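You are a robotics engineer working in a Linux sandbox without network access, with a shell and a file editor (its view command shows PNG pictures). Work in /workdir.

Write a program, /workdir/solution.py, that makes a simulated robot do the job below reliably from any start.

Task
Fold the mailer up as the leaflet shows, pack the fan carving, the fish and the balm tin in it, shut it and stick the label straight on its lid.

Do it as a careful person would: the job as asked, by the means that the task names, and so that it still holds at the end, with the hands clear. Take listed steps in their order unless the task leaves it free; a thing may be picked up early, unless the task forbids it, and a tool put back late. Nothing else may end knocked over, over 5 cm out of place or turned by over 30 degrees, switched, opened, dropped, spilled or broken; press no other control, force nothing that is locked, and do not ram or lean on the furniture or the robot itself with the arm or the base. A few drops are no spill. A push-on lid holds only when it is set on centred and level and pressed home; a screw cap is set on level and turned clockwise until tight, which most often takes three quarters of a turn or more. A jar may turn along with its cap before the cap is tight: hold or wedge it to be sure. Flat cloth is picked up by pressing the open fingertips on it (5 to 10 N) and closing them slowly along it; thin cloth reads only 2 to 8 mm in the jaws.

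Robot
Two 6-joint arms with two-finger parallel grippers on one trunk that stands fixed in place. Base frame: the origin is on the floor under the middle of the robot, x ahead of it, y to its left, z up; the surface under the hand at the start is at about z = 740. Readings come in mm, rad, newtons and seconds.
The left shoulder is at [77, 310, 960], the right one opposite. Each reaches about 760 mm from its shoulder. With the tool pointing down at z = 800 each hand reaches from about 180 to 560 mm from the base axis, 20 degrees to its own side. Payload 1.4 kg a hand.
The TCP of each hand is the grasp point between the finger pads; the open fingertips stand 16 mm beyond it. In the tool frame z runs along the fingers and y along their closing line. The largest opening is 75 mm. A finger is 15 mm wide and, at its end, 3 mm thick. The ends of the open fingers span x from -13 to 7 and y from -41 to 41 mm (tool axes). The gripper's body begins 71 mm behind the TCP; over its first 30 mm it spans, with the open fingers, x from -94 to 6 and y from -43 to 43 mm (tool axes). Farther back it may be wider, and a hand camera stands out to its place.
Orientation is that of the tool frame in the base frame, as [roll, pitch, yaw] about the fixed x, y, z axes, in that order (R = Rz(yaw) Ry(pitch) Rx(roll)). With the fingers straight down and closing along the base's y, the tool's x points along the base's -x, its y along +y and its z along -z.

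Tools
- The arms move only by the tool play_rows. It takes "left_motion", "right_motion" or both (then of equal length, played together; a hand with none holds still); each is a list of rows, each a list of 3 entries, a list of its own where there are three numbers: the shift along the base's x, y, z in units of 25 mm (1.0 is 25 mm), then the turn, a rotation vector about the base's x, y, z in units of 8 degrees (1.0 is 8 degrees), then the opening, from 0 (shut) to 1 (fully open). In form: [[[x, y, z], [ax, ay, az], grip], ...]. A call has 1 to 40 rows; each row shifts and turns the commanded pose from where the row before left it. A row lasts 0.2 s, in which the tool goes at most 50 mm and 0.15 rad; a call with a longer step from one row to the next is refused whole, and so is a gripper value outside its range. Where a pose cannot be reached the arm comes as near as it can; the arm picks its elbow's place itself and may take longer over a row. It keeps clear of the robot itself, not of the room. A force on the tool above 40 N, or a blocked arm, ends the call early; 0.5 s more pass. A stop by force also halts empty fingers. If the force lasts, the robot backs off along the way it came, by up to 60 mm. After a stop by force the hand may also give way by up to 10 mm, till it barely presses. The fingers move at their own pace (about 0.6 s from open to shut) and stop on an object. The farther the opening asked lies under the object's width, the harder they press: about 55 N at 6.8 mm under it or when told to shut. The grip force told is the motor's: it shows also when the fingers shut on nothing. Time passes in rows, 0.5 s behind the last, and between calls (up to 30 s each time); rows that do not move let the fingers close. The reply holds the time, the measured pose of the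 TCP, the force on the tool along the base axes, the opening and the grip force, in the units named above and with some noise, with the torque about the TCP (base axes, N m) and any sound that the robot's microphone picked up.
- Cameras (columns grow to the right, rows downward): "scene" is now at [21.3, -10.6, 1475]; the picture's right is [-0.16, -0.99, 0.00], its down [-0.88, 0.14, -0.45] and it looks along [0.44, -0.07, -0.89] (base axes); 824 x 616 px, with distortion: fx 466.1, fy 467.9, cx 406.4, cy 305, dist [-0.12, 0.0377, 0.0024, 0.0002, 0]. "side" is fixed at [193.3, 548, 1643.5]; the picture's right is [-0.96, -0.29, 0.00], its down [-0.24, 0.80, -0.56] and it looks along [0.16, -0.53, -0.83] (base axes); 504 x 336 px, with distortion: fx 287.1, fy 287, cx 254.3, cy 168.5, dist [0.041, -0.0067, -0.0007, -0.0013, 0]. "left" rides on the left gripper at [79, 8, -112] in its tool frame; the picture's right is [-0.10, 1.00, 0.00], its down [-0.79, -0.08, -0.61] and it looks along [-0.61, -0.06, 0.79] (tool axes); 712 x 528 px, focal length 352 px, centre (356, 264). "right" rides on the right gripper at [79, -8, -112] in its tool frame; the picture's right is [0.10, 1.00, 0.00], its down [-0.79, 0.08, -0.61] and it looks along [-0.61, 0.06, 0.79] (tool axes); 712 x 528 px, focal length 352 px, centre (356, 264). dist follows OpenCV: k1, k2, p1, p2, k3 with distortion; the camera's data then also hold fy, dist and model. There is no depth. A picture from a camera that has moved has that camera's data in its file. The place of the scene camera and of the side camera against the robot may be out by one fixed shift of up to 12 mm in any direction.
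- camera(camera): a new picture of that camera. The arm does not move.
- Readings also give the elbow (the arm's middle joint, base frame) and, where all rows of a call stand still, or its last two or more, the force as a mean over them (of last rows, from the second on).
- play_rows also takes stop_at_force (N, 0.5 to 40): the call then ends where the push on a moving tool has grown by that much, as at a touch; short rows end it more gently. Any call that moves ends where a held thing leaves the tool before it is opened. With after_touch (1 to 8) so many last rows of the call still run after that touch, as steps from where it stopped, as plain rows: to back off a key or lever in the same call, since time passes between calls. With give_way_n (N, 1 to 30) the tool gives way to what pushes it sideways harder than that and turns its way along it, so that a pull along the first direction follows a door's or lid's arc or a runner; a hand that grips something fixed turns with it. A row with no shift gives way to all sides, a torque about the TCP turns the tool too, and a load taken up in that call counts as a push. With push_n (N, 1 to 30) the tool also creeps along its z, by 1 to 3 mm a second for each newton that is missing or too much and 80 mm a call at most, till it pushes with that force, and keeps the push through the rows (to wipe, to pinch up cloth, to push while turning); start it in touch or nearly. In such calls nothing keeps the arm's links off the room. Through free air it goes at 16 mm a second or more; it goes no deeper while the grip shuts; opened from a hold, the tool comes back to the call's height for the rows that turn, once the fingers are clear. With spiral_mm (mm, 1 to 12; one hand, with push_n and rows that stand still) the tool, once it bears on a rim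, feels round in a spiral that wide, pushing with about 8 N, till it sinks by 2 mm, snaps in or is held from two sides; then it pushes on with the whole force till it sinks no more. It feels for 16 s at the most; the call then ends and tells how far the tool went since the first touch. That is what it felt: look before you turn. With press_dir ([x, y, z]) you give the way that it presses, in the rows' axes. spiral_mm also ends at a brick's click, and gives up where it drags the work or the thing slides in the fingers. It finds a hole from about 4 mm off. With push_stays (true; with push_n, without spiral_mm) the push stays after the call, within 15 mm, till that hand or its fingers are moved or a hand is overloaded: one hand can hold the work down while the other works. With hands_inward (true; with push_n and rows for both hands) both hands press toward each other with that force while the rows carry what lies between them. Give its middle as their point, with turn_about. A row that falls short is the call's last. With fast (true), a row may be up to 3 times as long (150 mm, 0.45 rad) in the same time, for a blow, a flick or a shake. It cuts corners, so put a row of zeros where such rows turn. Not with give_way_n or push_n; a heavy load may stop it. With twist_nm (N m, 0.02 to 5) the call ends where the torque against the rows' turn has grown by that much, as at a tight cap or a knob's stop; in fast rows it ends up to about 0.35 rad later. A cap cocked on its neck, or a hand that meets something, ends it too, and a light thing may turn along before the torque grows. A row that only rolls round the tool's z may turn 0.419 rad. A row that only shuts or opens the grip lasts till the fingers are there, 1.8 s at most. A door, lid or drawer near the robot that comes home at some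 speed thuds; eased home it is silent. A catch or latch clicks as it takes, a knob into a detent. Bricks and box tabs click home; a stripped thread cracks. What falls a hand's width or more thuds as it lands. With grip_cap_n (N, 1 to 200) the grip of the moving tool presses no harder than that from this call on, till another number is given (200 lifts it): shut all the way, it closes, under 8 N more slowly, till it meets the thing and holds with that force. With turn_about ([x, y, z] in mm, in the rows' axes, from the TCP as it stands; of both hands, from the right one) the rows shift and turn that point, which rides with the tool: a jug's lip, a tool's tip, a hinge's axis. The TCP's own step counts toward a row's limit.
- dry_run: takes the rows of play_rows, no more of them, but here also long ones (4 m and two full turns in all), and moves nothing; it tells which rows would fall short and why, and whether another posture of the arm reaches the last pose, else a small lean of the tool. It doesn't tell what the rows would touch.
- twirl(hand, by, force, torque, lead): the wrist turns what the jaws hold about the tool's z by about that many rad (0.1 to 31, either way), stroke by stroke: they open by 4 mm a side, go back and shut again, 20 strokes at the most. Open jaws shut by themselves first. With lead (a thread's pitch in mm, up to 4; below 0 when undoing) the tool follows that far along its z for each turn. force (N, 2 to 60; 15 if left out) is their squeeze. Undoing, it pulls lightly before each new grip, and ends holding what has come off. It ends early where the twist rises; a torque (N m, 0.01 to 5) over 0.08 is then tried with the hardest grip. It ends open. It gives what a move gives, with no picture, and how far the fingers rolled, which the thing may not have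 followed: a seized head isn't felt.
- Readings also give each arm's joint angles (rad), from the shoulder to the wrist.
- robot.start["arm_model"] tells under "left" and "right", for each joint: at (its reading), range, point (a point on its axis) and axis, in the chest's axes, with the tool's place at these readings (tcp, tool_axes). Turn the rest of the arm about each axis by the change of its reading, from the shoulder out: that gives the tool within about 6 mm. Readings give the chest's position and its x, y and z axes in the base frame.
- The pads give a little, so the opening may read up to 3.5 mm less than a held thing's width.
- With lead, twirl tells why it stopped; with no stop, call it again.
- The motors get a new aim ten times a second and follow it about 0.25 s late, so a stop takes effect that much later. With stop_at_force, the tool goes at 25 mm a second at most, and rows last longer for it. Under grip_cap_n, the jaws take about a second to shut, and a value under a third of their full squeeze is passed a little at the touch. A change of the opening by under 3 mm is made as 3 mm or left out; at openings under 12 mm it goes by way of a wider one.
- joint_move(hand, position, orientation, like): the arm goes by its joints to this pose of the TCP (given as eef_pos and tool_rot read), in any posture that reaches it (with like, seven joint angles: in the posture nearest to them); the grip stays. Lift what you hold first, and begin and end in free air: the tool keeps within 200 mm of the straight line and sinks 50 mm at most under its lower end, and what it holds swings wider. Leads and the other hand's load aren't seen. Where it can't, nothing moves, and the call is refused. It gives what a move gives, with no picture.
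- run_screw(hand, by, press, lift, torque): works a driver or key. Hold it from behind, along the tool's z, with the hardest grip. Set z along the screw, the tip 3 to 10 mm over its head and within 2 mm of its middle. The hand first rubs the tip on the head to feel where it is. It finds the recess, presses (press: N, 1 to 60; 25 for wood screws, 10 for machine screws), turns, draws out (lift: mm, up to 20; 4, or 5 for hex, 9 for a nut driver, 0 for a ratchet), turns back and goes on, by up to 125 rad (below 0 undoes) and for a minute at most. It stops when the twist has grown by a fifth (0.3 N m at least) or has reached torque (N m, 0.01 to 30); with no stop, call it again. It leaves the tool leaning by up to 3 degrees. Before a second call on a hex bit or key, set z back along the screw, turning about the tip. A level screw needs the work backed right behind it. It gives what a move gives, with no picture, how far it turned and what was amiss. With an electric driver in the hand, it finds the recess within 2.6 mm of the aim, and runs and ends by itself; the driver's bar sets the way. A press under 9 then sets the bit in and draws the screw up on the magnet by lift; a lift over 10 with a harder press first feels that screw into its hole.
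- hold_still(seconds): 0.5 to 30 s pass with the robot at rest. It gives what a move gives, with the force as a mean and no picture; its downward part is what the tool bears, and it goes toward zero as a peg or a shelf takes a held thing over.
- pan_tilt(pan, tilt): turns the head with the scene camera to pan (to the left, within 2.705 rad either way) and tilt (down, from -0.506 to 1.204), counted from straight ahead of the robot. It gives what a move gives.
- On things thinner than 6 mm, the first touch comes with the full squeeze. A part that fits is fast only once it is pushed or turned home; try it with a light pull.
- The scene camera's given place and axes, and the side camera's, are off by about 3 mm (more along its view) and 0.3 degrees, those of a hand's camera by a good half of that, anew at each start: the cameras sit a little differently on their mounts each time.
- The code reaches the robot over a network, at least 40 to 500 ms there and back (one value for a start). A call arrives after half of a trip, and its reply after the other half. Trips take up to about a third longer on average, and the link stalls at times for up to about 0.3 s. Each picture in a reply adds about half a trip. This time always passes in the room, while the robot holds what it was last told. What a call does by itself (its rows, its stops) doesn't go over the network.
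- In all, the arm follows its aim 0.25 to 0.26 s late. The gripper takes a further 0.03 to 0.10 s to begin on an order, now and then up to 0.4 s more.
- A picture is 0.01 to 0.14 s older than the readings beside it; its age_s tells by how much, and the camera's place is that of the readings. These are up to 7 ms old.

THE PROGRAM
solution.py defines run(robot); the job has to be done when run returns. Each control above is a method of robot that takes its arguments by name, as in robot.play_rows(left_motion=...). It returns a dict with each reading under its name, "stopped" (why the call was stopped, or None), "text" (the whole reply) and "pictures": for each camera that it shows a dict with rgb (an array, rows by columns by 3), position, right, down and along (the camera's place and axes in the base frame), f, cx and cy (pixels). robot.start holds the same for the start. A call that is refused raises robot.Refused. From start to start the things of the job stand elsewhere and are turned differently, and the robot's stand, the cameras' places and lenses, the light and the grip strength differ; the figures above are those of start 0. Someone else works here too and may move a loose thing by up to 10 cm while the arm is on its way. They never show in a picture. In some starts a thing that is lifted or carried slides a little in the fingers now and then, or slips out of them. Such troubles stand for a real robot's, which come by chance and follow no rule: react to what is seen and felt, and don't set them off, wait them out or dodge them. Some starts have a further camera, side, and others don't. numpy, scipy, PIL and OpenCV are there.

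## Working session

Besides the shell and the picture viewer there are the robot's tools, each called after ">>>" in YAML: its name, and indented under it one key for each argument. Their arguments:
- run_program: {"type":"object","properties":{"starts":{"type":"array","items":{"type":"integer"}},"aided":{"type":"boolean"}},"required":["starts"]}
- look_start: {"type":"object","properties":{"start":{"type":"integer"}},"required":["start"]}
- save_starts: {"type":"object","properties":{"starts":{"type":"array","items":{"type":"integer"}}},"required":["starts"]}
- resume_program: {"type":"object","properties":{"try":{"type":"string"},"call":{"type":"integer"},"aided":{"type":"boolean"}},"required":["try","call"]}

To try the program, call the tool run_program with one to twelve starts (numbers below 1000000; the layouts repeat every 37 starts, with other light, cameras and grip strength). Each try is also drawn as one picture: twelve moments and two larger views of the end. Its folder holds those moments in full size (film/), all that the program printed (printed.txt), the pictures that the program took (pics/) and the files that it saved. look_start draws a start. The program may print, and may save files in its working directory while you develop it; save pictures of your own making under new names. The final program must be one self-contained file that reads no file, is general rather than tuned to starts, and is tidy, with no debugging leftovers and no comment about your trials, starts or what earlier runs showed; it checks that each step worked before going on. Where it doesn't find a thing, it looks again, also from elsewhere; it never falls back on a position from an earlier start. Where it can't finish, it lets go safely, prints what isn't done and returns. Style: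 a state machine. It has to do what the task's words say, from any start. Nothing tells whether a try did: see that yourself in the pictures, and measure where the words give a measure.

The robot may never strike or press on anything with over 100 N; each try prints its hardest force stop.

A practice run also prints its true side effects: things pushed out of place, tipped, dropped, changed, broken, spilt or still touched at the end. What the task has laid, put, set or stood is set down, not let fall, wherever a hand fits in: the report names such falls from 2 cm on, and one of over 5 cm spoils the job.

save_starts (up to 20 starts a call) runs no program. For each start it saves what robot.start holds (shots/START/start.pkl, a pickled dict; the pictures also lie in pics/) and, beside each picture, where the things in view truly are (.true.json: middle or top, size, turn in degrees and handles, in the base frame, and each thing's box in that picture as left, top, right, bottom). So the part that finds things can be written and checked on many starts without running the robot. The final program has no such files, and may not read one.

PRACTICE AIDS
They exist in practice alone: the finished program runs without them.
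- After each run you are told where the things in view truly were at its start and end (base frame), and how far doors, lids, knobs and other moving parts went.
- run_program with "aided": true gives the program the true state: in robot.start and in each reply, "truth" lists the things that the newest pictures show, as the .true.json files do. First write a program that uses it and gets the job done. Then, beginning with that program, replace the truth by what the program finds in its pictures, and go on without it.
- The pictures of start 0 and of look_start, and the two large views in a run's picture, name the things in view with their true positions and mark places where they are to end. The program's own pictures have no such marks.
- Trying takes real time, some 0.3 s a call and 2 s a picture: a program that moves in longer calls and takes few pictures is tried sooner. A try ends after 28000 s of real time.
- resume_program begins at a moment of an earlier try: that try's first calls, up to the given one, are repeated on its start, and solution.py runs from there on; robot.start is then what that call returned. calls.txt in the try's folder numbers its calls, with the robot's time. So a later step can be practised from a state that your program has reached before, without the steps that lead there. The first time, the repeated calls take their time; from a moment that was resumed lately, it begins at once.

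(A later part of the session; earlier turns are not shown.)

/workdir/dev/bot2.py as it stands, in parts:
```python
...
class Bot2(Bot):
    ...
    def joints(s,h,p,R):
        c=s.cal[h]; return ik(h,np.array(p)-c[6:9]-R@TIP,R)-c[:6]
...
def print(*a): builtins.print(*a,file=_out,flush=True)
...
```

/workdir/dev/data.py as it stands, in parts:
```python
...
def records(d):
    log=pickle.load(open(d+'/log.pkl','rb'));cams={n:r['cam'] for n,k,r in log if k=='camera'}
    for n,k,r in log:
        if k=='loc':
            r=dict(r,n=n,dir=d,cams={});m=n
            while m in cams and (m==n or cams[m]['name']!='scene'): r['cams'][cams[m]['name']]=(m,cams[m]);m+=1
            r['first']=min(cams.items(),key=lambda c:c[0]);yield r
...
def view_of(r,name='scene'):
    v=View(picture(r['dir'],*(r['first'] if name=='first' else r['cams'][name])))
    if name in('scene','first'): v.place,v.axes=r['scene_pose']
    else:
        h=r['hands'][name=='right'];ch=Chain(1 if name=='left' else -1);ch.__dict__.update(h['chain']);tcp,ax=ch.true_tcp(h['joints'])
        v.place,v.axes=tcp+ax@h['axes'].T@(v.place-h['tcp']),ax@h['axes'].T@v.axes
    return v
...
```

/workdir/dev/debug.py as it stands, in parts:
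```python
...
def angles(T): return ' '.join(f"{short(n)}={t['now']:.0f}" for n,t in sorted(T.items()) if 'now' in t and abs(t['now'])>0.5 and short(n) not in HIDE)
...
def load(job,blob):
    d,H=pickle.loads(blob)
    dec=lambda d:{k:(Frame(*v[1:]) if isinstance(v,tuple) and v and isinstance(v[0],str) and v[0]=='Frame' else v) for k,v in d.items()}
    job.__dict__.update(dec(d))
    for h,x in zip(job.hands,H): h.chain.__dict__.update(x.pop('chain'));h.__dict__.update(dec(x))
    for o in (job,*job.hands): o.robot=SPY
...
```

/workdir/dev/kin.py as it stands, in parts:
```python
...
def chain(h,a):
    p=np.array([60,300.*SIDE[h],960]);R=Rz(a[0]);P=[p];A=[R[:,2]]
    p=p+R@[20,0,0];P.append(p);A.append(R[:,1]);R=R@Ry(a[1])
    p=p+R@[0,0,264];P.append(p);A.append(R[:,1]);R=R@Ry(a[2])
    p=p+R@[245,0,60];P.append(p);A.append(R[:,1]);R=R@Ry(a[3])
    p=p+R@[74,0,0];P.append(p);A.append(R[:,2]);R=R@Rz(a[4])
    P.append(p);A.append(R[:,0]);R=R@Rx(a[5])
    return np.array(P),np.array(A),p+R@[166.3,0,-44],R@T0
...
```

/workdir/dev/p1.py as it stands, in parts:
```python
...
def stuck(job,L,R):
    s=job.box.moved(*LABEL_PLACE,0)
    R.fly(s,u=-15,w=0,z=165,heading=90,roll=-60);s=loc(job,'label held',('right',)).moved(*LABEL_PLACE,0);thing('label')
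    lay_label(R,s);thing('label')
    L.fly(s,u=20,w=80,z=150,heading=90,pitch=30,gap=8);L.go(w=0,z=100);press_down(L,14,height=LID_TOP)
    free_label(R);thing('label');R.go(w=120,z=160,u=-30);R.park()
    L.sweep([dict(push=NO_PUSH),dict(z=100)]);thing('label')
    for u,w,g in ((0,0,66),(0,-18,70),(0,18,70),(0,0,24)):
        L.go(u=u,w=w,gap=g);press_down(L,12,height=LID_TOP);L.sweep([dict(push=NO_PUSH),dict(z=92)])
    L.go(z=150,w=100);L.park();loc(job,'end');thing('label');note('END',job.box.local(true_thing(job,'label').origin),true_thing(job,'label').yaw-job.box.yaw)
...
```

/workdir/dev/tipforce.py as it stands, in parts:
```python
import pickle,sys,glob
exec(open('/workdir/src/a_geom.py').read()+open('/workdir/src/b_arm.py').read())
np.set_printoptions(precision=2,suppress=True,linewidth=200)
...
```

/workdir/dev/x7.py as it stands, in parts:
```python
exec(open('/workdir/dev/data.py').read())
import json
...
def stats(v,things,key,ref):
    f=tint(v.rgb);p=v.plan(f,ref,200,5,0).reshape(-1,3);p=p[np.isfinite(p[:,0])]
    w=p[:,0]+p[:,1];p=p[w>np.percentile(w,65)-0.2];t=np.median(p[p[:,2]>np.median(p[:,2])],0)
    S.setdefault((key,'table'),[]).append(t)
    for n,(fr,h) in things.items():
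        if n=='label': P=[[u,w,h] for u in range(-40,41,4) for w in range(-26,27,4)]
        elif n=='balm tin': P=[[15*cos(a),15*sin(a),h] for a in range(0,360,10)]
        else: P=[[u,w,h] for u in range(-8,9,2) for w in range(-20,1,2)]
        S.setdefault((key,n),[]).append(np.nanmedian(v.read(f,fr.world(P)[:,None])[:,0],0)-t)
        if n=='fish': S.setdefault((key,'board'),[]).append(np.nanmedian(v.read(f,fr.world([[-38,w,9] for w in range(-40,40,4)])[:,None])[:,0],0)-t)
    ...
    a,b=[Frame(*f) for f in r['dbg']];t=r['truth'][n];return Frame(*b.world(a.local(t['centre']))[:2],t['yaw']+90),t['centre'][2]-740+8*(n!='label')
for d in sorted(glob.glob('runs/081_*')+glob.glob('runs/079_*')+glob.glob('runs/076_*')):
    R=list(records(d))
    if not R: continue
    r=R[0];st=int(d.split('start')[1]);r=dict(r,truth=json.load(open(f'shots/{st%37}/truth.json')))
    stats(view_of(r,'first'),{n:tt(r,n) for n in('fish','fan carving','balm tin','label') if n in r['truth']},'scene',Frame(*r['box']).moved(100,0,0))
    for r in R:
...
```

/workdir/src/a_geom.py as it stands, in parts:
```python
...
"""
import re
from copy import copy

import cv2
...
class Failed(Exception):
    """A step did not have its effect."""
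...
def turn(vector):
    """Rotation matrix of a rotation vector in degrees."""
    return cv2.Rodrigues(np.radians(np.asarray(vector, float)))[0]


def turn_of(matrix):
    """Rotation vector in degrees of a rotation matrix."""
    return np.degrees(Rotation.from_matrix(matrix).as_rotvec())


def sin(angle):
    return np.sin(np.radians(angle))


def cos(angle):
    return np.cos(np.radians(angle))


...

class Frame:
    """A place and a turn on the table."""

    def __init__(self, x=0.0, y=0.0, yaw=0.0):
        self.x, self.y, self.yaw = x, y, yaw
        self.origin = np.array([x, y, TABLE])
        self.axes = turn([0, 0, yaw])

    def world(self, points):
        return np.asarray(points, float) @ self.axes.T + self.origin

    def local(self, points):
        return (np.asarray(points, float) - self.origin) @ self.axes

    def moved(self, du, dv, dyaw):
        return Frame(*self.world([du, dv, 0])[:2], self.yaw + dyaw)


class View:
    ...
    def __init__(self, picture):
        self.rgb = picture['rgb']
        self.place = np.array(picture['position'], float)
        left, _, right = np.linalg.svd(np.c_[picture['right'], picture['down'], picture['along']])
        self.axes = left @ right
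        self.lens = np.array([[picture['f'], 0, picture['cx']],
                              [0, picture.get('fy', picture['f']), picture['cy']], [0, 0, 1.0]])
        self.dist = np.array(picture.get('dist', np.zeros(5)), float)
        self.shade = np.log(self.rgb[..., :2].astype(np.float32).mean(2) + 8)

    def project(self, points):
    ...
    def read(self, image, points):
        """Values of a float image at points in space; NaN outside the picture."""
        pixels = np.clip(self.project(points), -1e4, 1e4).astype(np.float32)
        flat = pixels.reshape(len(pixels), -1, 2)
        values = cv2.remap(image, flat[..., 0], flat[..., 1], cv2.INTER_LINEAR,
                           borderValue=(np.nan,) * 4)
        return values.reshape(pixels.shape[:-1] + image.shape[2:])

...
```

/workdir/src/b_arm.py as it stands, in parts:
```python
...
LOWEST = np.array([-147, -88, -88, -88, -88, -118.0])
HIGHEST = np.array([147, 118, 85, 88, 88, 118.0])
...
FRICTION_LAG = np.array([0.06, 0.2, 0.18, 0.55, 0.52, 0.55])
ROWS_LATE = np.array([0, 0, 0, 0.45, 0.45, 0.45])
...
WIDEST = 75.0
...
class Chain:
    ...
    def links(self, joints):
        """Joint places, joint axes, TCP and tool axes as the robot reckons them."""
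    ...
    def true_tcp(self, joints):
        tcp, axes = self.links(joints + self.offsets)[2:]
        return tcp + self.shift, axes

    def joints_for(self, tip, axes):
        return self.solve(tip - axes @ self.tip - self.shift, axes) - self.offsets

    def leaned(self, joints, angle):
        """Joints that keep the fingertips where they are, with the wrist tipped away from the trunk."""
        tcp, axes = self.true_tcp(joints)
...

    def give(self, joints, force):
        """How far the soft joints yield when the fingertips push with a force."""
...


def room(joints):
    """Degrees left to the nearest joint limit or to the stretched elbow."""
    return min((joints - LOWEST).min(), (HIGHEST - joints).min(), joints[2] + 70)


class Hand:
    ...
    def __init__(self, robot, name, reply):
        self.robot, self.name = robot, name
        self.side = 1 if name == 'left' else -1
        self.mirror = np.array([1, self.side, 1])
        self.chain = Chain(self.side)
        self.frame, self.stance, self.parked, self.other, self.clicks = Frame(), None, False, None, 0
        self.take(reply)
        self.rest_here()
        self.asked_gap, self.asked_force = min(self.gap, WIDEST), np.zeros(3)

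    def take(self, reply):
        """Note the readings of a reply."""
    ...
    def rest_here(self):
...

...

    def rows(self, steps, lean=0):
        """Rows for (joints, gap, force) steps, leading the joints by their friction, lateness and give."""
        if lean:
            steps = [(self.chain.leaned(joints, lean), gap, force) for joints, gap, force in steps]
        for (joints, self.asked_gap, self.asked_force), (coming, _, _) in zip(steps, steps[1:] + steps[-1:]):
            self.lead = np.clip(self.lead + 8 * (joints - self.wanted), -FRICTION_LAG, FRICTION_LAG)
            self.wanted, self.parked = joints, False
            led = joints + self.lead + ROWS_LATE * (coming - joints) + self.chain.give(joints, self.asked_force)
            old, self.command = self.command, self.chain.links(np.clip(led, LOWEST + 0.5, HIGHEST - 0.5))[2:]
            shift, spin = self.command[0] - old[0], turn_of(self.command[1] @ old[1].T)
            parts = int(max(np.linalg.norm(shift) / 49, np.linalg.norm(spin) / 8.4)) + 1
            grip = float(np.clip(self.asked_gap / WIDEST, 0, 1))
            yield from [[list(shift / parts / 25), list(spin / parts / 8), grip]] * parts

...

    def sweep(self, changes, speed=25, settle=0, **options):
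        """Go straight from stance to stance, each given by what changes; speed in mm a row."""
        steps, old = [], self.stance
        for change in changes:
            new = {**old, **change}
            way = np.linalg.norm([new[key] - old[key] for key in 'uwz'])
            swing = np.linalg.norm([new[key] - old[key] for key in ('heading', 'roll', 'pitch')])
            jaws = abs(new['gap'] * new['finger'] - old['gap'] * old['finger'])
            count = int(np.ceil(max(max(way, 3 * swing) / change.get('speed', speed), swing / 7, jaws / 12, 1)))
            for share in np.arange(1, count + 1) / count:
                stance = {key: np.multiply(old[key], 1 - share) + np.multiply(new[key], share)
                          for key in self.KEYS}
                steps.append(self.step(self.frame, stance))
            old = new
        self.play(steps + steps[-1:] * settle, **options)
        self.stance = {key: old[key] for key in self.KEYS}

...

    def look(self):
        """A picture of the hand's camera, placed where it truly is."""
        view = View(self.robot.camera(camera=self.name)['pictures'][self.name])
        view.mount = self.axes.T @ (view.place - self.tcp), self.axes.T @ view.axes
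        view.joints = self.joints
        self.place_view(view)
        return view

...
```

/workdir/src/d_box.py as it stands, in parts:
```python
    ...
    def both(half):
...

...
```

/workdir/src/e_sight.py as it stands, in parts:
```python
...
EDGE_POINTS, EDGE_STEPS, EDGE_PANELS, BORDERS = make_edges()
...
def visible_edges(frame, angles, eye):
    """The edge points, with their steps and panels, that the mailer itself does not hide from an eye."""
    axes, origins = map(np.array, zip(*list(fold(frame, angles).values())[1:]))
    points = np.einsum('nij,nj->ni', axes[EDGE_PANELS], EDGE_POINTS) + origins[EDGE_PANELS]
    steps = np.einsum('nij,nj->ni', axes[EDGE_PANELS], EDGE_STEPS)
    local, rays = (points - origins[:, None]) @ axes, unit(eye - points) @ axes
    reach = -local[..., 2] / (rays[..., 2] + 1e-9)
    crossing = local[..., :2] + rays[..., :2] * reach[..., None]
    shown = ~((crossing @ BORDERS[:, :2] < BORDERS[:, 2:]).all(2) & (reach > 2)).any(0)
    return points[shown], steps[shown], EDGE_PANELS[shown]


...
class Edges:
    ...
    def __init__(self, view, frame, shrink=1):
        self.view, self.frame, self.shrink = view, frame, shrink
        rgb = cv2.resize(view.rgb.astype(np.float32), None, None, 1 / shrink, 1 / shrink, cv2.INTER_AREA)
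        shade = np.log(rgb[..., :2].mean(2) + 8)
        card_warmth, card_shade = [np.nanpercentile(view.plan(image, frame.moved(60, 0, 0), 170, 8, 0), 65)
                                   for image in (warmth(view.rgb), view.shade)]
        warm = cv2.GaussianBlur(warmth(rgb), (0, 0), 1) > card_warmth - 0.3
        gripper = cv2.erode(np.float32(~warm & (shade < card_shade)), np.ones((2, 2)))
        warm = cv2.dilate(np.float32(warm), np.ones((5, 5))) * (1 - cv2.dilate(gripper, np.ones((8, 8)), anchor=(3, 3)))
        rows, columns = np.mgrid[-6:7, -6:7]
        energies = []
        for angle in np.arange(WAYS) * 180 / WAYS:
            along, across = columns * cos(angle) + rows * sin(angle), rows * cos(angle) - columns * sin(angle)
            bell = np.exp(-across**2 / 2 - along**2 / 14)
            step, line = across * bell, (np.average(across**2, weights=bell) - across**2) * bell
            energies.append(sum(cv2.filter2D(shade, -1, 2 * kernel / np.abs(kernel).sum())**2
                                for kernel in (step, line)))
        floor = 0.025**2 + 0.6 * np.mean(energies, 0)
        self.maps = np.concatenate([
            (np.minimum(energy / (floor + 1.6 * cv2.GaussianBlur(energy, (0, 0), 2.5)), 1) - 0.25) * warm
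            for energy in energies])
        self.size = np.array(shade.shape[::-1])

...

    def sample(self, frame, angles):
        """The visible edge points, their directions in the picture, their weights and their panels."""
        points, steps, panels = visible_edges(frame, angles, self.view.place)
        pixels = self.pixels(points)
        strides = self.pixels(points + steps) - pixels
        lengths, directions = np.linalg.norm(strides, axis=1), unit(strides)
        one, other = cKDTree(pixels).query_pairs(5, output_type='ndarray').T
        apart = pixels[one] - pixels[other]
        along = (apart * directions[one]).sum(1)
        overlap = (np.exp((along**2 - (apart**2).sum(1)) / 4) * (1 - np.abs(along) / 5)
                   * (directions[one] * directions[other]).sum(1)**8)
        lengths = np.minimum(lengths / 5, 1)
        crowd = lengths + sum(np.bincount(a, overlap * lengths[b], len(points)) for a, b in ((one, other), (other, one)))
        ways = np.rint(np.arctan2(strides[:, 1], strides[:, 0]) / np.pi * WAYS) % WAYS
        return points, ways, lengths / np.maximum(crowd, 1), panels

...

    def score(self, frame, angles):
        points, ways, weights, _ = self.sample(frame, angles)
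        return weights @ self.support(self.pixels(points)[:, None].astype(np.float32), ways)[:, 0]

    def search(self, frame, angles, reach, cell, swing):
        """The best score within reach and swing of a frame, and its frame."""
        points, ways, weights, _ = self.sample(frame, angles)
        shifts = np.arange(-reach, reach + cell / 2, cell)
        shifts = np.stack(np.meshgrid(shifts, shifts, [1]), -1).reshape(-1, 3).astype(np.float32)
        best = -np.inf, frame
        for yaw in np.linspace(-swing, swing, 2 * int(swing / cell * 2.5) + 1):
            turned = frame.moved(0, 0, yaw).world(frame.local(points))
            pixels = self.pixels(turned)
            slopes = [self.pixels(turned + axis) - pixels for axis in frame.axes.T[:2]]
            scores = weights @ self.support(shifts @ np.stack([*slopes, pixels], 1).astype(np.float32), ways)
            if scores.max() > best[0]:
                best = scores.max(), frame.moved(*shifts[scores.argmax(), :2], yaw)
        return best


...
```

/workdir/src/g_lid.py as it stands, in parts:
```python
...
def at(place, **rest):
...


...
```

View /tmp/m.jpg

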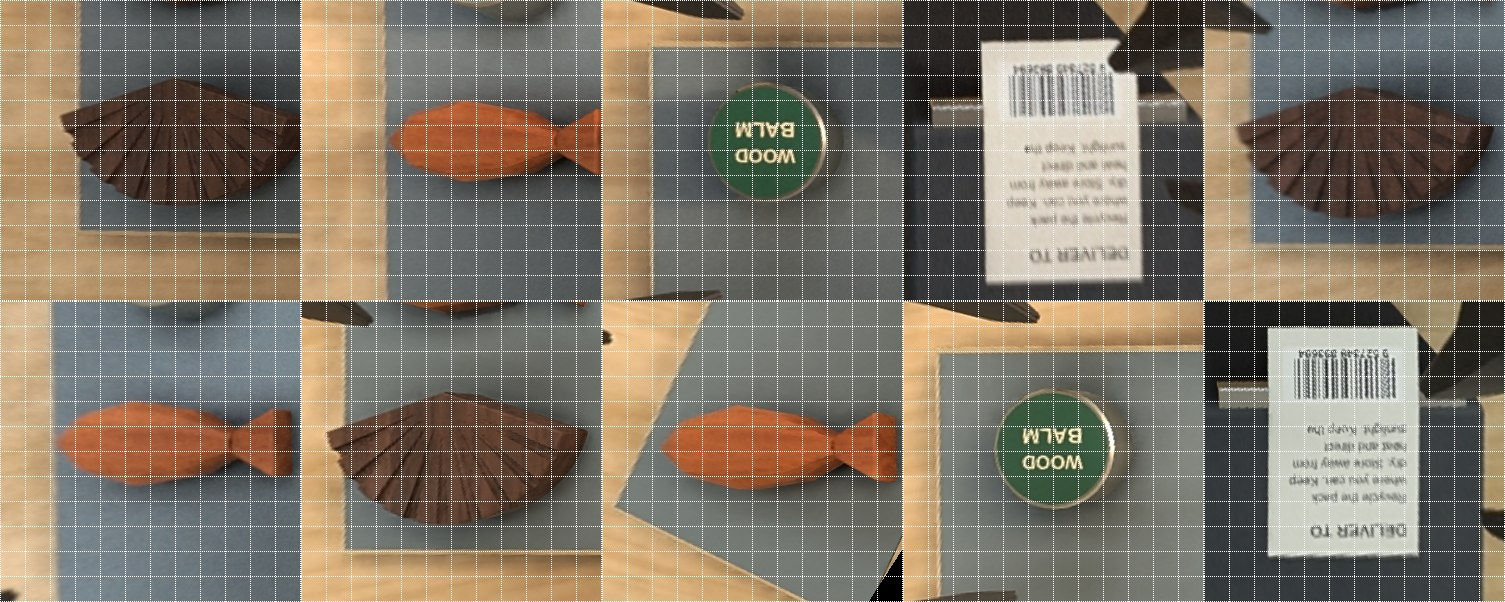

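```bash
cd /workdir; python3 - <<'EOF'
import pickle
for st,ns in ((26,(396,399,401,403)),(17,(438,440))):
  for n,k,r in pickle.load(open(f'runs/081_start{st}/log.pkl','rb')):
    if n in ns and k!='loc':
        print(st,n,r['left_eef_pos'],r['left_finger_gap'],[(t['name'][7:],t['centre'],t.get('now')) for t in r['truth'] if 'left inner' in t['name'] or 'left outer' in t['name'] or t['name']=='mailer'], [l for l in r['text'].split('\n') if 'way' in l][:3])
EOF
grep -A3 "LOC pinned" runs/081_start*/out.txt | grep pinched | cut -c1-200; grep "^survey" runs/081_start26/out.txt
```

```text
26 396 [302.4, 57.6, 890.3] 0.0 [('', [366.0, -100.0, 743.0], None)] []
26 399 [345.4, 180.9, 871.9] 50.5 [('', [366.0, -100.0, 743.0], None), ('left inner wall', [360.0, 109.0, 761.0], 29.2)] []
26 401 [344.3, 116.5, 804.7] 0.0 [('', [364.0, -108.0, 742.0], None), ('left inner wall', [361.0, 102.0, 760.0], 29.5), ('left outer wall', [362.0, 27.0, 742.0], 0.0)] []
26 403 [342.7, -1.8, 886.5] 0.0 [('', [364.0, -107.0, 742.0], None)] []
17 438 [347.8, 225.6, 866.8] 49.9 [('', [365.0, -57.0, 743.0], None), ('left inner wall', [363.0, 152.0, 761.0], 30.0)] []
17 440 [347.7, 158.2, 803.4] 2.2 [('', [364.0, -57.0, 743.0], None), ('left inner wall', [362.0, 142.0, 780.0], 42.9), ('left outer wall', [363.0, 78.0, 746.0], 5.5)] []
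runs/081_start12/out.txt-401 pinched l t418 at [-16.3 204.9  47.9] miss [-1.3 -2.3  0.7] F [2.2 0.7 0.1] p13 gap 2.3 | [369.0, -46.0, 743.0] -90.0 2 B=89 Li=44 Lo=5 Lt=5 Rbe=93 Rfe=94 Ri=32 Ro=1
runs/081_start17/out.txt-440 pinched l t432 at [-14.8 205.8  48.3] miss [ 0.2 -1.3  1.1] F [-0.5  0.2  0.1] p15 gap 2.2 | [364.0, -57.0, 743.0] -90.0 1 B=91 Li=43 Lo=6 Lt=6 Rbe=92 Rfe=93 Ri=29 Rt=1
runs/081_start19/out.txt-508 pinched l t510 at [-17.3 203.8  48.2] miss [-2.3 -3.3  1. ] F [-1.  -0.1  0. ] p14 gap 2.2 | [375.0, 48.0, 742.0] -89.0 1 B=91 Li=16 Lo=4 Lt=33 Rbe=93 Rfe=93 Ri=25 Rt=3
runs/081_start20/out.txt-410 pinched l t505 at [-13.2 206.3  47.4] miss [ 1.8 -0.8  0.2] F [-1.2 -0.2  0.4] p15 gap 2.2 | [375.0, -161.0, 743.0] -89.0 2 B=89 Li=42 Lo=5 Lt=8 Rbe=92 Rfe=92 Ri=37 Ro=1
runs/081_start22/out.txt-411 pinched l t380 at [-19.2 206.4  46.2] miss [-4.2 -0.7 -1. ] F [3.3 2.4 0.2] p15 gap 2.2 | [373.0, 45.0, 743.0] -88.0 2 B=89 Li=44 Lo=5 Lt=6 Rbe=93 Rfe=95 Ri=30 Ro=1 Rt=-1
runs/081_start23/out.txt-454 pinched l t417 at [-20.1 205.9  46.5] miss [-5.1 -1.2 -0.7] F [ 1.9 -0.3  0. ] p14 gap 2.4 | [362.0, -13.0, 743.0] -90.0 1 B=89 Li=46 Lo=4 Lt=4 Rbe=91 Rfe=91 Ri=32 Ro=1 Rt
runs/081_start26/out.txt-401 pinched l t385 at [-14.6 209.9  44.5] miss [ 0.4  2.7 -2.6] F [ 0.1  1.2 -2.7] p15 gap 0.0 | [364.0, -108.0, 742.0] -89.0 1 B=85 F=90 Li=30 Rbe=98 Rfe=95 Rt=1
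runs/081_start3/out.txt-435 pinched l t414 at [-12.8 205.9  46. ] miss [ 2.2 -1.2 -1.2] F [ 0.4  0.  -1.1] p14 gap 2.2 | [363.0, -152.0, 742.0] -91.0 0 B=85 Li=46 Lo=3 Lt=6 Rbe=92 Rfe=88 Ri=35
runs/081_start31/out.txt-482 pinched l t444 at [-12.8 207.   46.9] miss [ 2.2 -0.2 -0.3] F [-0.2  0.3 -0.3] p15 gap 2.0 | [375.0, -107.0, 741.0] -90.0 0 B=87 Li=47 Lo=3 Lt=6 Rbe=91 Rfe=87 Ri=32
runs/081_start8/out.txt-369 pinched l t428 at [-17.2 205.2  46.3] miss [-2.2 -1.9 -0.9] F [ 0.1 -0.2 -0.1] p14 gap 2.2 | [371.0, -10.0, 743.0] -89.0 1 B=90 Li=45 Lo=5 Lt=5 Rbe=92 Rfe=92 Ri=33
survey 8 [0.9 2.  4.5 1.1 2.2 3.1 1.  2.8] [ 0.1 -1.2  1.4 -2.4  2.   4. ] [-7.3 -8.7 -5.5] [-3.3  0.1 15. ] [-0.  -0.1  0. ]
survey 8 [3.3 1.9 2.1 2.7 2.  0.6 4.2 5.1] [ 0.5 -1.1  1.8 -3.1  0.2 -3.4] [-1.3 -4.5  4.9] [-2.7 -1.8 19.7] [0.  0.1 0. ]
```

```bash
cd /workdir; cp -r src old/src_081; cp dev/debug.py old/debug_081.py; python3 - <<'EOF'
import re
p='src/a_geom.py';s=open(p).read()
s=s.replace("import re\nfrom copy","import re\nfrom contextlib import suppress\nfrom copy")
s=s.replace('''        return Frame(*self.world([du, dv, 0])[:2], self.yaw + dyaw)
''','''        frame = Frame(*self.world([du, dv, 0])[:2], self.yaw + dyaw)
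        frame.origin, frame.axes = self.world([du, dv, 0]), self.axes @ turn([0, 0, dyaw])
        return frame

    def sloped(self, height, angle):
        """This frame raised off the table, with u running downhill."""
        frame = copy(self)
        frame.origin, frame.axes = self.world([0, 0, height]), self.axes @ turn([0, angle, 0])
        return frame

    def near(self, other, distance, angle):
        return np.linalg.norm(self.origin - other.origin) < distance and abs(self.yaw - other.yaw) < angle
''')
s=s.replace('''        self.shade = np.log(self.rgb[..., :2].astype(np.float32).mean(2) + 8)
''','''        self.shade = shade_of(self.rgb)
''').replace('''class Frame:
''','''def shade_of(rgb):
    return np.log(rgb[..., :2].astype(np.float32).mean(-1) + 8)


class Frame:
''')
open(p,'w').write(s)

p='src/b_arm.py';s=open(p).read()
a=s.index("    def rows(self, steps");b=s.index("    def sweep(self")
s=s[:a]+'''    def strides(self, steps, lean):
        """Shift, turn and grip for each (joints, gap, force) step, leading by friction, lateness and give."""
        if lean:
            steps = [(self.chain.leaned(joints, lean), gap, force) for joints, gap, force in steps]
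        for (joints, self.asked_gap, self.asked_force), (coming, _, _) in zip(steps, steps[1:] + steps[-1:]):
            self.lead = np.clip(self.lead + 8 * (joints - self.wanted), -FRICTION_LAG, FRICTION_LAG)
            self.wanted, self.parked = joints, False
            led = joints + self.lead + ROWS_LATE * (coming - joints) + self.chain.give(joints, self.asked_force)
            old, self.command = self.command, self.chain.links(np.clip(led, LOWEST + 0.5, HIGHEST - 0.5))[2:]
            yield (self.command[0] - old[0], turn_of(self.command[1] @ old[1].T),
                   float(np.clip(self.asked_gap / WIDEST, 0, 1)))

    def can_play(self, plans, lean=0):
        rows = rows_for({copy(hand): steps for hand, steps in plans.items()}, lean)
        return 'short by' not in self.robot.dry_run(**rows)['text']

    def reaches(self, **change):
        return self.can_play({self: [self.step(self.frame, {**self.stance, **change})]})

    def play(self, steps, other_steps=(), **options):
        """Run steps, with as many of the other hand if given; the wrists lean away from the trunk if they must."""
        other = self.other
        while steps:
            plans = {hand: own[:30] for hand, own in ((self, steps), (other, other_steps)) if own}
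            lean = next((lean for lean in (0, 3, 6, 10, 15) if self.can_play(plans, lean)), None)
            if lean is None:
                raise Failed(f'a move is out of the {self.name} arm\\'s reach')
            reply = self.robot.play_rows(**rows_for(plans, lean), **options)
            self.clicks += (reply.get('heard') or '').count('click')
            stop, done, standing, pushing = reply['stopped'], 30, other.wanted, other.asked_force
            for hand in self, other:
                hand.take(reply)
                if stop:
                    hand.rest_here()
            if stop:
                # A flap that parts from the fingers stops a call just as a lost load does.
                if 'left the tool' not in stop or any(hand.laden and hand.name + ' hand' in stop
                                                      for hand in (self, other)):
                    raise Failed(stop)
                done = min(int(re.search(r'row (\\d+)|$', stop)[1] or 1), len(steps) - 1)
                if pushing.any() and not other_steps:
                    other.play([(other.joints + (standing - other.joints) * share, other.asked_gap, pushing * share)
                                for share in np.linspace(0.2, 1, 8)])
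            steps, other_steps = steps[done:], other_steps[done:]

'''+s[b:]
s=s.replace('''def room(joints):
    """Degrees left to the nearest joint limit or to the stretched elbow."""
    return min((joints - LOWEST).min(), (HIGHEST - joints).min(), joints[2] + 70)
''','''def rows_for(plans, lean):
    """The rows that play the steps of one hand or of both."""
    rows = {hand.name + '_motion': [] for hand in plans}
    for strides in zip(*[hand.strides(steps, lean) for hand, steps in plans.items()]):
        parts = 1 + int(max(max(np.linalg.norm(shift) / 49, np.linalg.norm(spin) / 8.4) for shift, spin, _ in strides))
        for own, (shift, spin, grip) in zip(rows.values(), strides):
            own += [[list(shift / parts / 25), list(spin / parts / 8), grip]] * parts
    return rows
''')
s=s.replace('''        self.frame, self.stance, self.parked, self.other, self.clicks = Frame(), None, False, None, 0
''','''        self.frame, self.stance, self.other, self.clicks = Frame(), None, None, 0
        self.parked = self.laden = self.surveyed = False
''')
s=s.replace('''    def look(self):
''','''    def let_go(self):
        """Open the fingers and draw the hand out of whatever it is at."""
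        self.laden = False
        tcp, axes = self.chain.true_tcp(self.joints)
        tip, gap = tcp + axes @ self.chain.tip, min(self.gap + 16, WIDEST)
        self.play([(self.joints, gap, np.zeros(3))] * 4, grip_cap_n=200)
        ways = np.array([[0, 0, 110], [0, self.side * 130, 0]])
        for way in ways[::-1] if abs(axes[1, 2]) > 0.85 else ways:
            with suppress(Failed):
                self.play([(self.chain.joints_for(tip + way * share, axes), gap, np.zeros(3))
                           for share in np.linspace(0.1, 1, 10)])
                tip = tip + way

    def look(self):
''')
open(p,'w').write(s)

p='src/e_sight.py';s=open(p).read()
s=s.replace("shade = np.log(rgb[..., :2].mean(2) + 8)","shade = shade_of(rgb)")
a=s.index("    def search(self");
s=s[:a]+'''    def search(self, angles, reach, cell, swing):
        """Move the frame to the best fit within reach and swing; give the share of the edges that agree."""
        frame, best = self.frame, -np.inf
        points, ways, weights = self.sample(angles)
        shifts = np.arange(-reach, reach + cell / 2, cell)
        shifts = np.stack(np.meshgrid(shifts, shifts, [1]), -1).reshape(-1, 3).astype(np.float32)
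        for yaw in np.linspace(-swing, swing, 2 * int(swing / cell * 2.5) + 1):
            turned = frame.moved(0, 0, yaw).world(frame.local(points))
            pixels = self.pixels(turned)
            slopes = [self.pixels(turned + axis) - pixels for axis in frame.axes.T[:2]]
            support = self.support(shifts @ np.stack([*slopes, pixels], 1).astype(np.float32), ways)
            scores = weights @ support
            top = scores.argmax()
            if scores[top] > best:
                best, seen = scores[top], weights @ (support[:, top] != 0)
                self.frame = frame.moved(*shifts[top, :2].tolist(), yaw)
        return best / (seen + 20)

    def locate(self, angles):
        """Find the mailer near the frame, or else farther off; its walls may stand a little off their angles."""
        for reach, cell, swing in (18, 1.5, 5), (130, 2.5, 35):
            self.search(angles, reach, cell, swing)
            eased = dict(angles)
            for step in 1.5, 0.5:
                for name in angles:
                    if angles[name] > 10 and not name.endswith(('ear', 'top')):
                        eased[name] = fit_hinge([self], eased, name, eased[name] + step * np.arange(-4, 5))
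                share = self.search(eased, 3 * step, 0.5 * step, step)
            if share > 0.3:
                break
        if share < 0.2:
            raise Failed('the mailer is not in sight')
        return eased


def fit_hinge(sights, angles, name, choices):
    """The angle, out of some choices, at which a hinge agrees best with the sights."""
    scores = np.array([sum(edges.score({**angles, name: angle}) for edges in sights) for angle in choices])
    return choices[np.argmax(scores - np.minimum(np.abs(choices - angles[name]) / 10, 0.5))]
'''
s=s.replace("def sample(self, frame, angles)","def sample(self, angles)").replace("points, steps, panels = visible_edges(frame,","points, steps = visible_edges(self.frame,").replace("np.maximum(crowd, 1), panels","np.maximum(crowd, 1)")
s=s.replace("their directions in the picture, their weights and their panels","their directions in the picture and their weights").replace(", steps[shown], EDGE_PANELS[shown]",", steps[shown]").replace("with their steps and panels, that","with their steps, that")
s=s.replace("def score(self, frame, angles)","def score(self, angles)").replace("points, ways, weights, _ = self.sample(frame, angles)","points, ways, weights = self.sample(angles)")
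s+='''

# ---------------------------------------------------------------- the goods and the label

BOARD, FEEDER = 9.0, 75.0
# Each thing's tint against that of the table, the height of its outline, and that outline.
LOOKS = {
    'fan carving': ((0.11, -0.13, -0.95), 9, [(-27, 0), (-10, 48), (4, 43), (16, 31), (24, 16), (27, 0),
                                              (24, -16), (16, -31), (4, -43), (-10, -48)]),
    'fish': ((0.39, 0.2, -0.3), 9, [(0, -46), (11, -36), (17, -15), (13, 5), (6, 21), (14, 40), (14, 46),
                                    (-14, 46), (-14, 40), (-6, 21), (-13, 5), (-17, -15), (-11, -36)]),
    'balm tin': ((-0.58, -0.05, -0.85), 16, [(22 * cos(angle), 22 * sin(angle)) for angle in range(0, 360, 15)]),
    'label': ((-0.15, -0.25, 0.3), 0, [(-45, -30), (-45, 30), (45, 30), (45, -30)])}


def tints(view, near):
    """Redness, yellowness and shade of each pixel, against those of the table round a frame."""
    logs = np.log(cv2.GaussianBlur(view.rgb.astype(np.float32), (0, 0), 0.7) + 4)
    image = np.dstack([logs[..., :2] - logs[..., 1:], logs[..., :2].mean(2)])
    table = view.plan(image, Frame(near.x, near.y), 200, 5, 0).reshape(-1, 3)
    table = table[table[:, :2].sum(1) > np.nanpercentile(table[:, :2].sum(1), 80) - 0.2]
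    return image - np.median(table[table[:, 2] >= np.median(table[:, 2])], 0)


def match_thing(view, name, near, ground, reach, swing):
    """How well a thing on a ground is seen within reach and swing of a frame, and its frame."""
    tint, height, outline = LOOKS[name]
    likeness = 1 / (1 + (((tints(view, near) - tint) / (0.14, 0.13, 0.55))**2).sum(2)**2).astype(np.float32)
    for cell, step in (2, 5), (0.5, 0.5):
        rim, span = int(68 / cell), int(reach / cell)
        plan = np.nan_to_num(view.plan(likeness, near, (rim + span) * cell, cell, ground + height), nan=0.3)
        finds = []
        for yaw in np.arange(-swing, swing + 0.1, step):
            corners = (np.array(outline) @ turn([0, 0, yaw])[:2, :2].T / cell + rim)[:, ::-1]
            shape = cv2.fillPoly(np.zeros((2 * rim + 1,) * 2, np.float32), [np.int32(corners * 16)], 1, shift=4)
            kernel = np.subtract(*[cv2.GaussianBlur(shape, (0, 0), blur / cell) for blur in (1.5, 5)])
            _, score, _, (column, row) = cv2.minMaxLoc(cv2.matchTemplate(plan, kernel, cv2.TM_CCORR))
            finds.append((score / kernel.clip(0).sum(), (row - span) * cell, (column - span) * cell, yaw))
        score, *change = max(finds)
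        near, reach, swing = near.moved(*change), 4, min(swing, 5)
    return score, near
'''
open(p,'w').write(s)
EOF
cat > dev/v3.py <<'EOF'
exec(open('/workdir/dev/data.py').read())
import json
cv2.setNumThreads(1);np.set_printoptions(precision=2)
def tt(r,n):
    a,b=[Frame(*f) for f in r['dbg']];t=r['truth'][n];return Frame(*b.world(a.local(t['centre']))[:2],t['yaw']+90)
S={}
def rec(key,r,n,res):
    s,f=res;T=tt(r,n);S.setdefault((key,n),[]).append([s,*T.local(f.origin)[:2],((f.yaw-T.yaw+180)%360-180)*(n!='balm tin')])
SW={'fish':180,'fan carving':180,'balm tin':0,'label':45}
for d in sorted(glob.glob('runs/081_*')+glob.glob('runs/079_*')[:5]):
    R=list(records(d))
    if not R: continue
    r=R[0];st=int(d.split('start')[1]);r=dict(r,truth=json.load(open(f'shots/{st%37}/truth.json')));b=Frame(*r['dbg'][1]);t=time.time()
    for n in SW: rec('scene',r,n,match_thing(view_of(r,'first'),n,Frame(480,b.y+(-250 if n=='label' else 200)),75 if n=='label' else 9,300,SW[n]))
    t=time.time()-t
    for r in R:
        b=Frame(*r['box'])
        if r['tag'].startswith('over') or r['tag']=='label':
            n=r['tag'].replace('over ','');rec('hand',r,n,match_thing(view_of(r,'right' if n=='label' else 'left'),n,tt(r,n),75 if n=='label' else 9,40,min(SW[n],20)))
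        if r['tag']=='packed':
            for n in list(SW)[:3]: rec('inbox',r,n,match_thing(view_of(r),n,b,3,100,SW[n]))
        if r['tag']=='locked2':
            for n in list(SW)[:3]: rec('emptybox',r,n,match_thing(view_of(r),n,b,3,100,SW[n]))
        if r['tag']=='end':
            for n in SW: rec('gone',r,n,match_thing(view_of(r),n,Frame(480,b.y+(-450 if n=='label' else 200)),75 if n=='label' else 9,300,SW[n]))
        if r['tag']=='label held':
            rec('held',r,'label',match_thing(view_of(r),'label',b.moved(12,-20,0).sloped(146,33),0,20,20))
print(t)
for k,e in S.items(): e=np.array(e);print(k,len(e),np.median(e,0),e.min(0),e.max(0))
EOF
OMP_NUM_THREADS=1 python3 dev/v3.py
```

```text
0.5993902683258057
('scene', 'fish') 15 [ 0.66 -0.75  1.7  -1.  ] [ 0.55 -1.7   1.09 -3.  ] [ 0.72  0.64  4.44 -1.  ]
('scene', 'fan carving') 15 [0.72 2.86 3.52 1.5 ] [0.65 0.63 1.87 0.  ] [0.76 4.09 5.34 2.  ]
('scene', 'balm tin') 15 [0.61 0.76 1.02 0.  ] [ 0.37 -0.61  0.69  0.  ] [0.75 1.86 1.76 0.  ]
('scene', 'label') 15 [ 0.84  0.87 -1.18  0.  ] [ 0.76 -0.52 -2.03 -0.5 ] [ 0.87  2.21 -0.47  1.  ]
('emptybox', 'fish') 3 [   0.01 -122.82 -248.96    3.9 ] [   0.01 -233.33 -259.86 -173.11] [   0.02  -89.7  -200.97   16.85]
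('emptybox', 'fan carving') 3 [   0.1  -144.1  -196.56   88.9 ] [   0.07 -250.29 -304.04  -59.65] [   0.13 -122.27 -177.09  113.89]
('emptybox', 'balm tin') 3 [   0.      3.67 -136.14    0.  ] [   0.    -95.51 -153.      0.  ] [   0.    108.5  -119.27    0.  ]
('hand', 'fan carving') 3 [ 0.74  0.5  -5.5   2.  ] [ 0.65 -4.   -8.5   1.  ] [0.77 2.04 3.   3.  ]
('hand', 'fish') 3 [ 0.64 -3.5   0.    1.  ] [ 0.59 -4.5  -0.5   0.  ] [ 0.71 -3.   12.5   1.  ]
('hand', 'balm tin') 2 [ 0.59 -2.    2.25  0.  ] [ 0.37 -3.   -0.5   0.  ] [ 0.81 -1.    5.    0.  ]
('inbox', 'fish') 2 [ 0.48  0.06  2.22 -1.48] [ 0.38  0.01  2.05 -2.09] [ 0.57  0.11  2.4  -0.88]
('inbox', 'fan carving') 2 [ 0.4  -1.11 -3.73 -0.23] [ 0.33 -2.04 -4.1  -1.38] [ 0.47 -0.18 -3.36  0.91]
('inbox', 'balm tin') 2 [ 0.52 -0.83 -0.09  0.  ] [ 0.39 -1.15 -0.17  0.  ] [ 0.65 -0.52 -0.    0.  ]
('hand', 'label') 2 [ 0.81  1.5  -0.5   0.5 ] [ 0.69 -4.   -4.5   0.  ] [0.93 7.   3.5  1.  ]
('held', 'label') 2 [ 0.64 -6.51 -0.54  0.5 ] [ 0.62 -7.03 -1.22  0.06] [ 0.65 -5.99  0.15  0.93]
('gone', 'fish') 2 [   0.01  -11.86 -154.55  -71.5 ] [   0.01  -65.48 -384.9   -99.5 ] [  0.02  41.76  75.8  -43.5 ]
('gone', 'fan carving') 2 [   0.13   46.13 -371.24   65.25] [   0.13   -1.01 -383.87   50.  ] [   0.13   93.28 -358.61   80.5 ]
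('gone', 'balm tin') 2 [  0.    33.53 187.55   0.  ] [  0.    31.45 174.25  -0.  ] [  0.    35.61 200.86  -0.  ]
('gone', 'label') 2 [   0.32  311.11 -300.58  -17.5 ] [   0.31  270.44 -319.92  -23.  ] [   0.34  351.79 -281.23  -12.  ]
```

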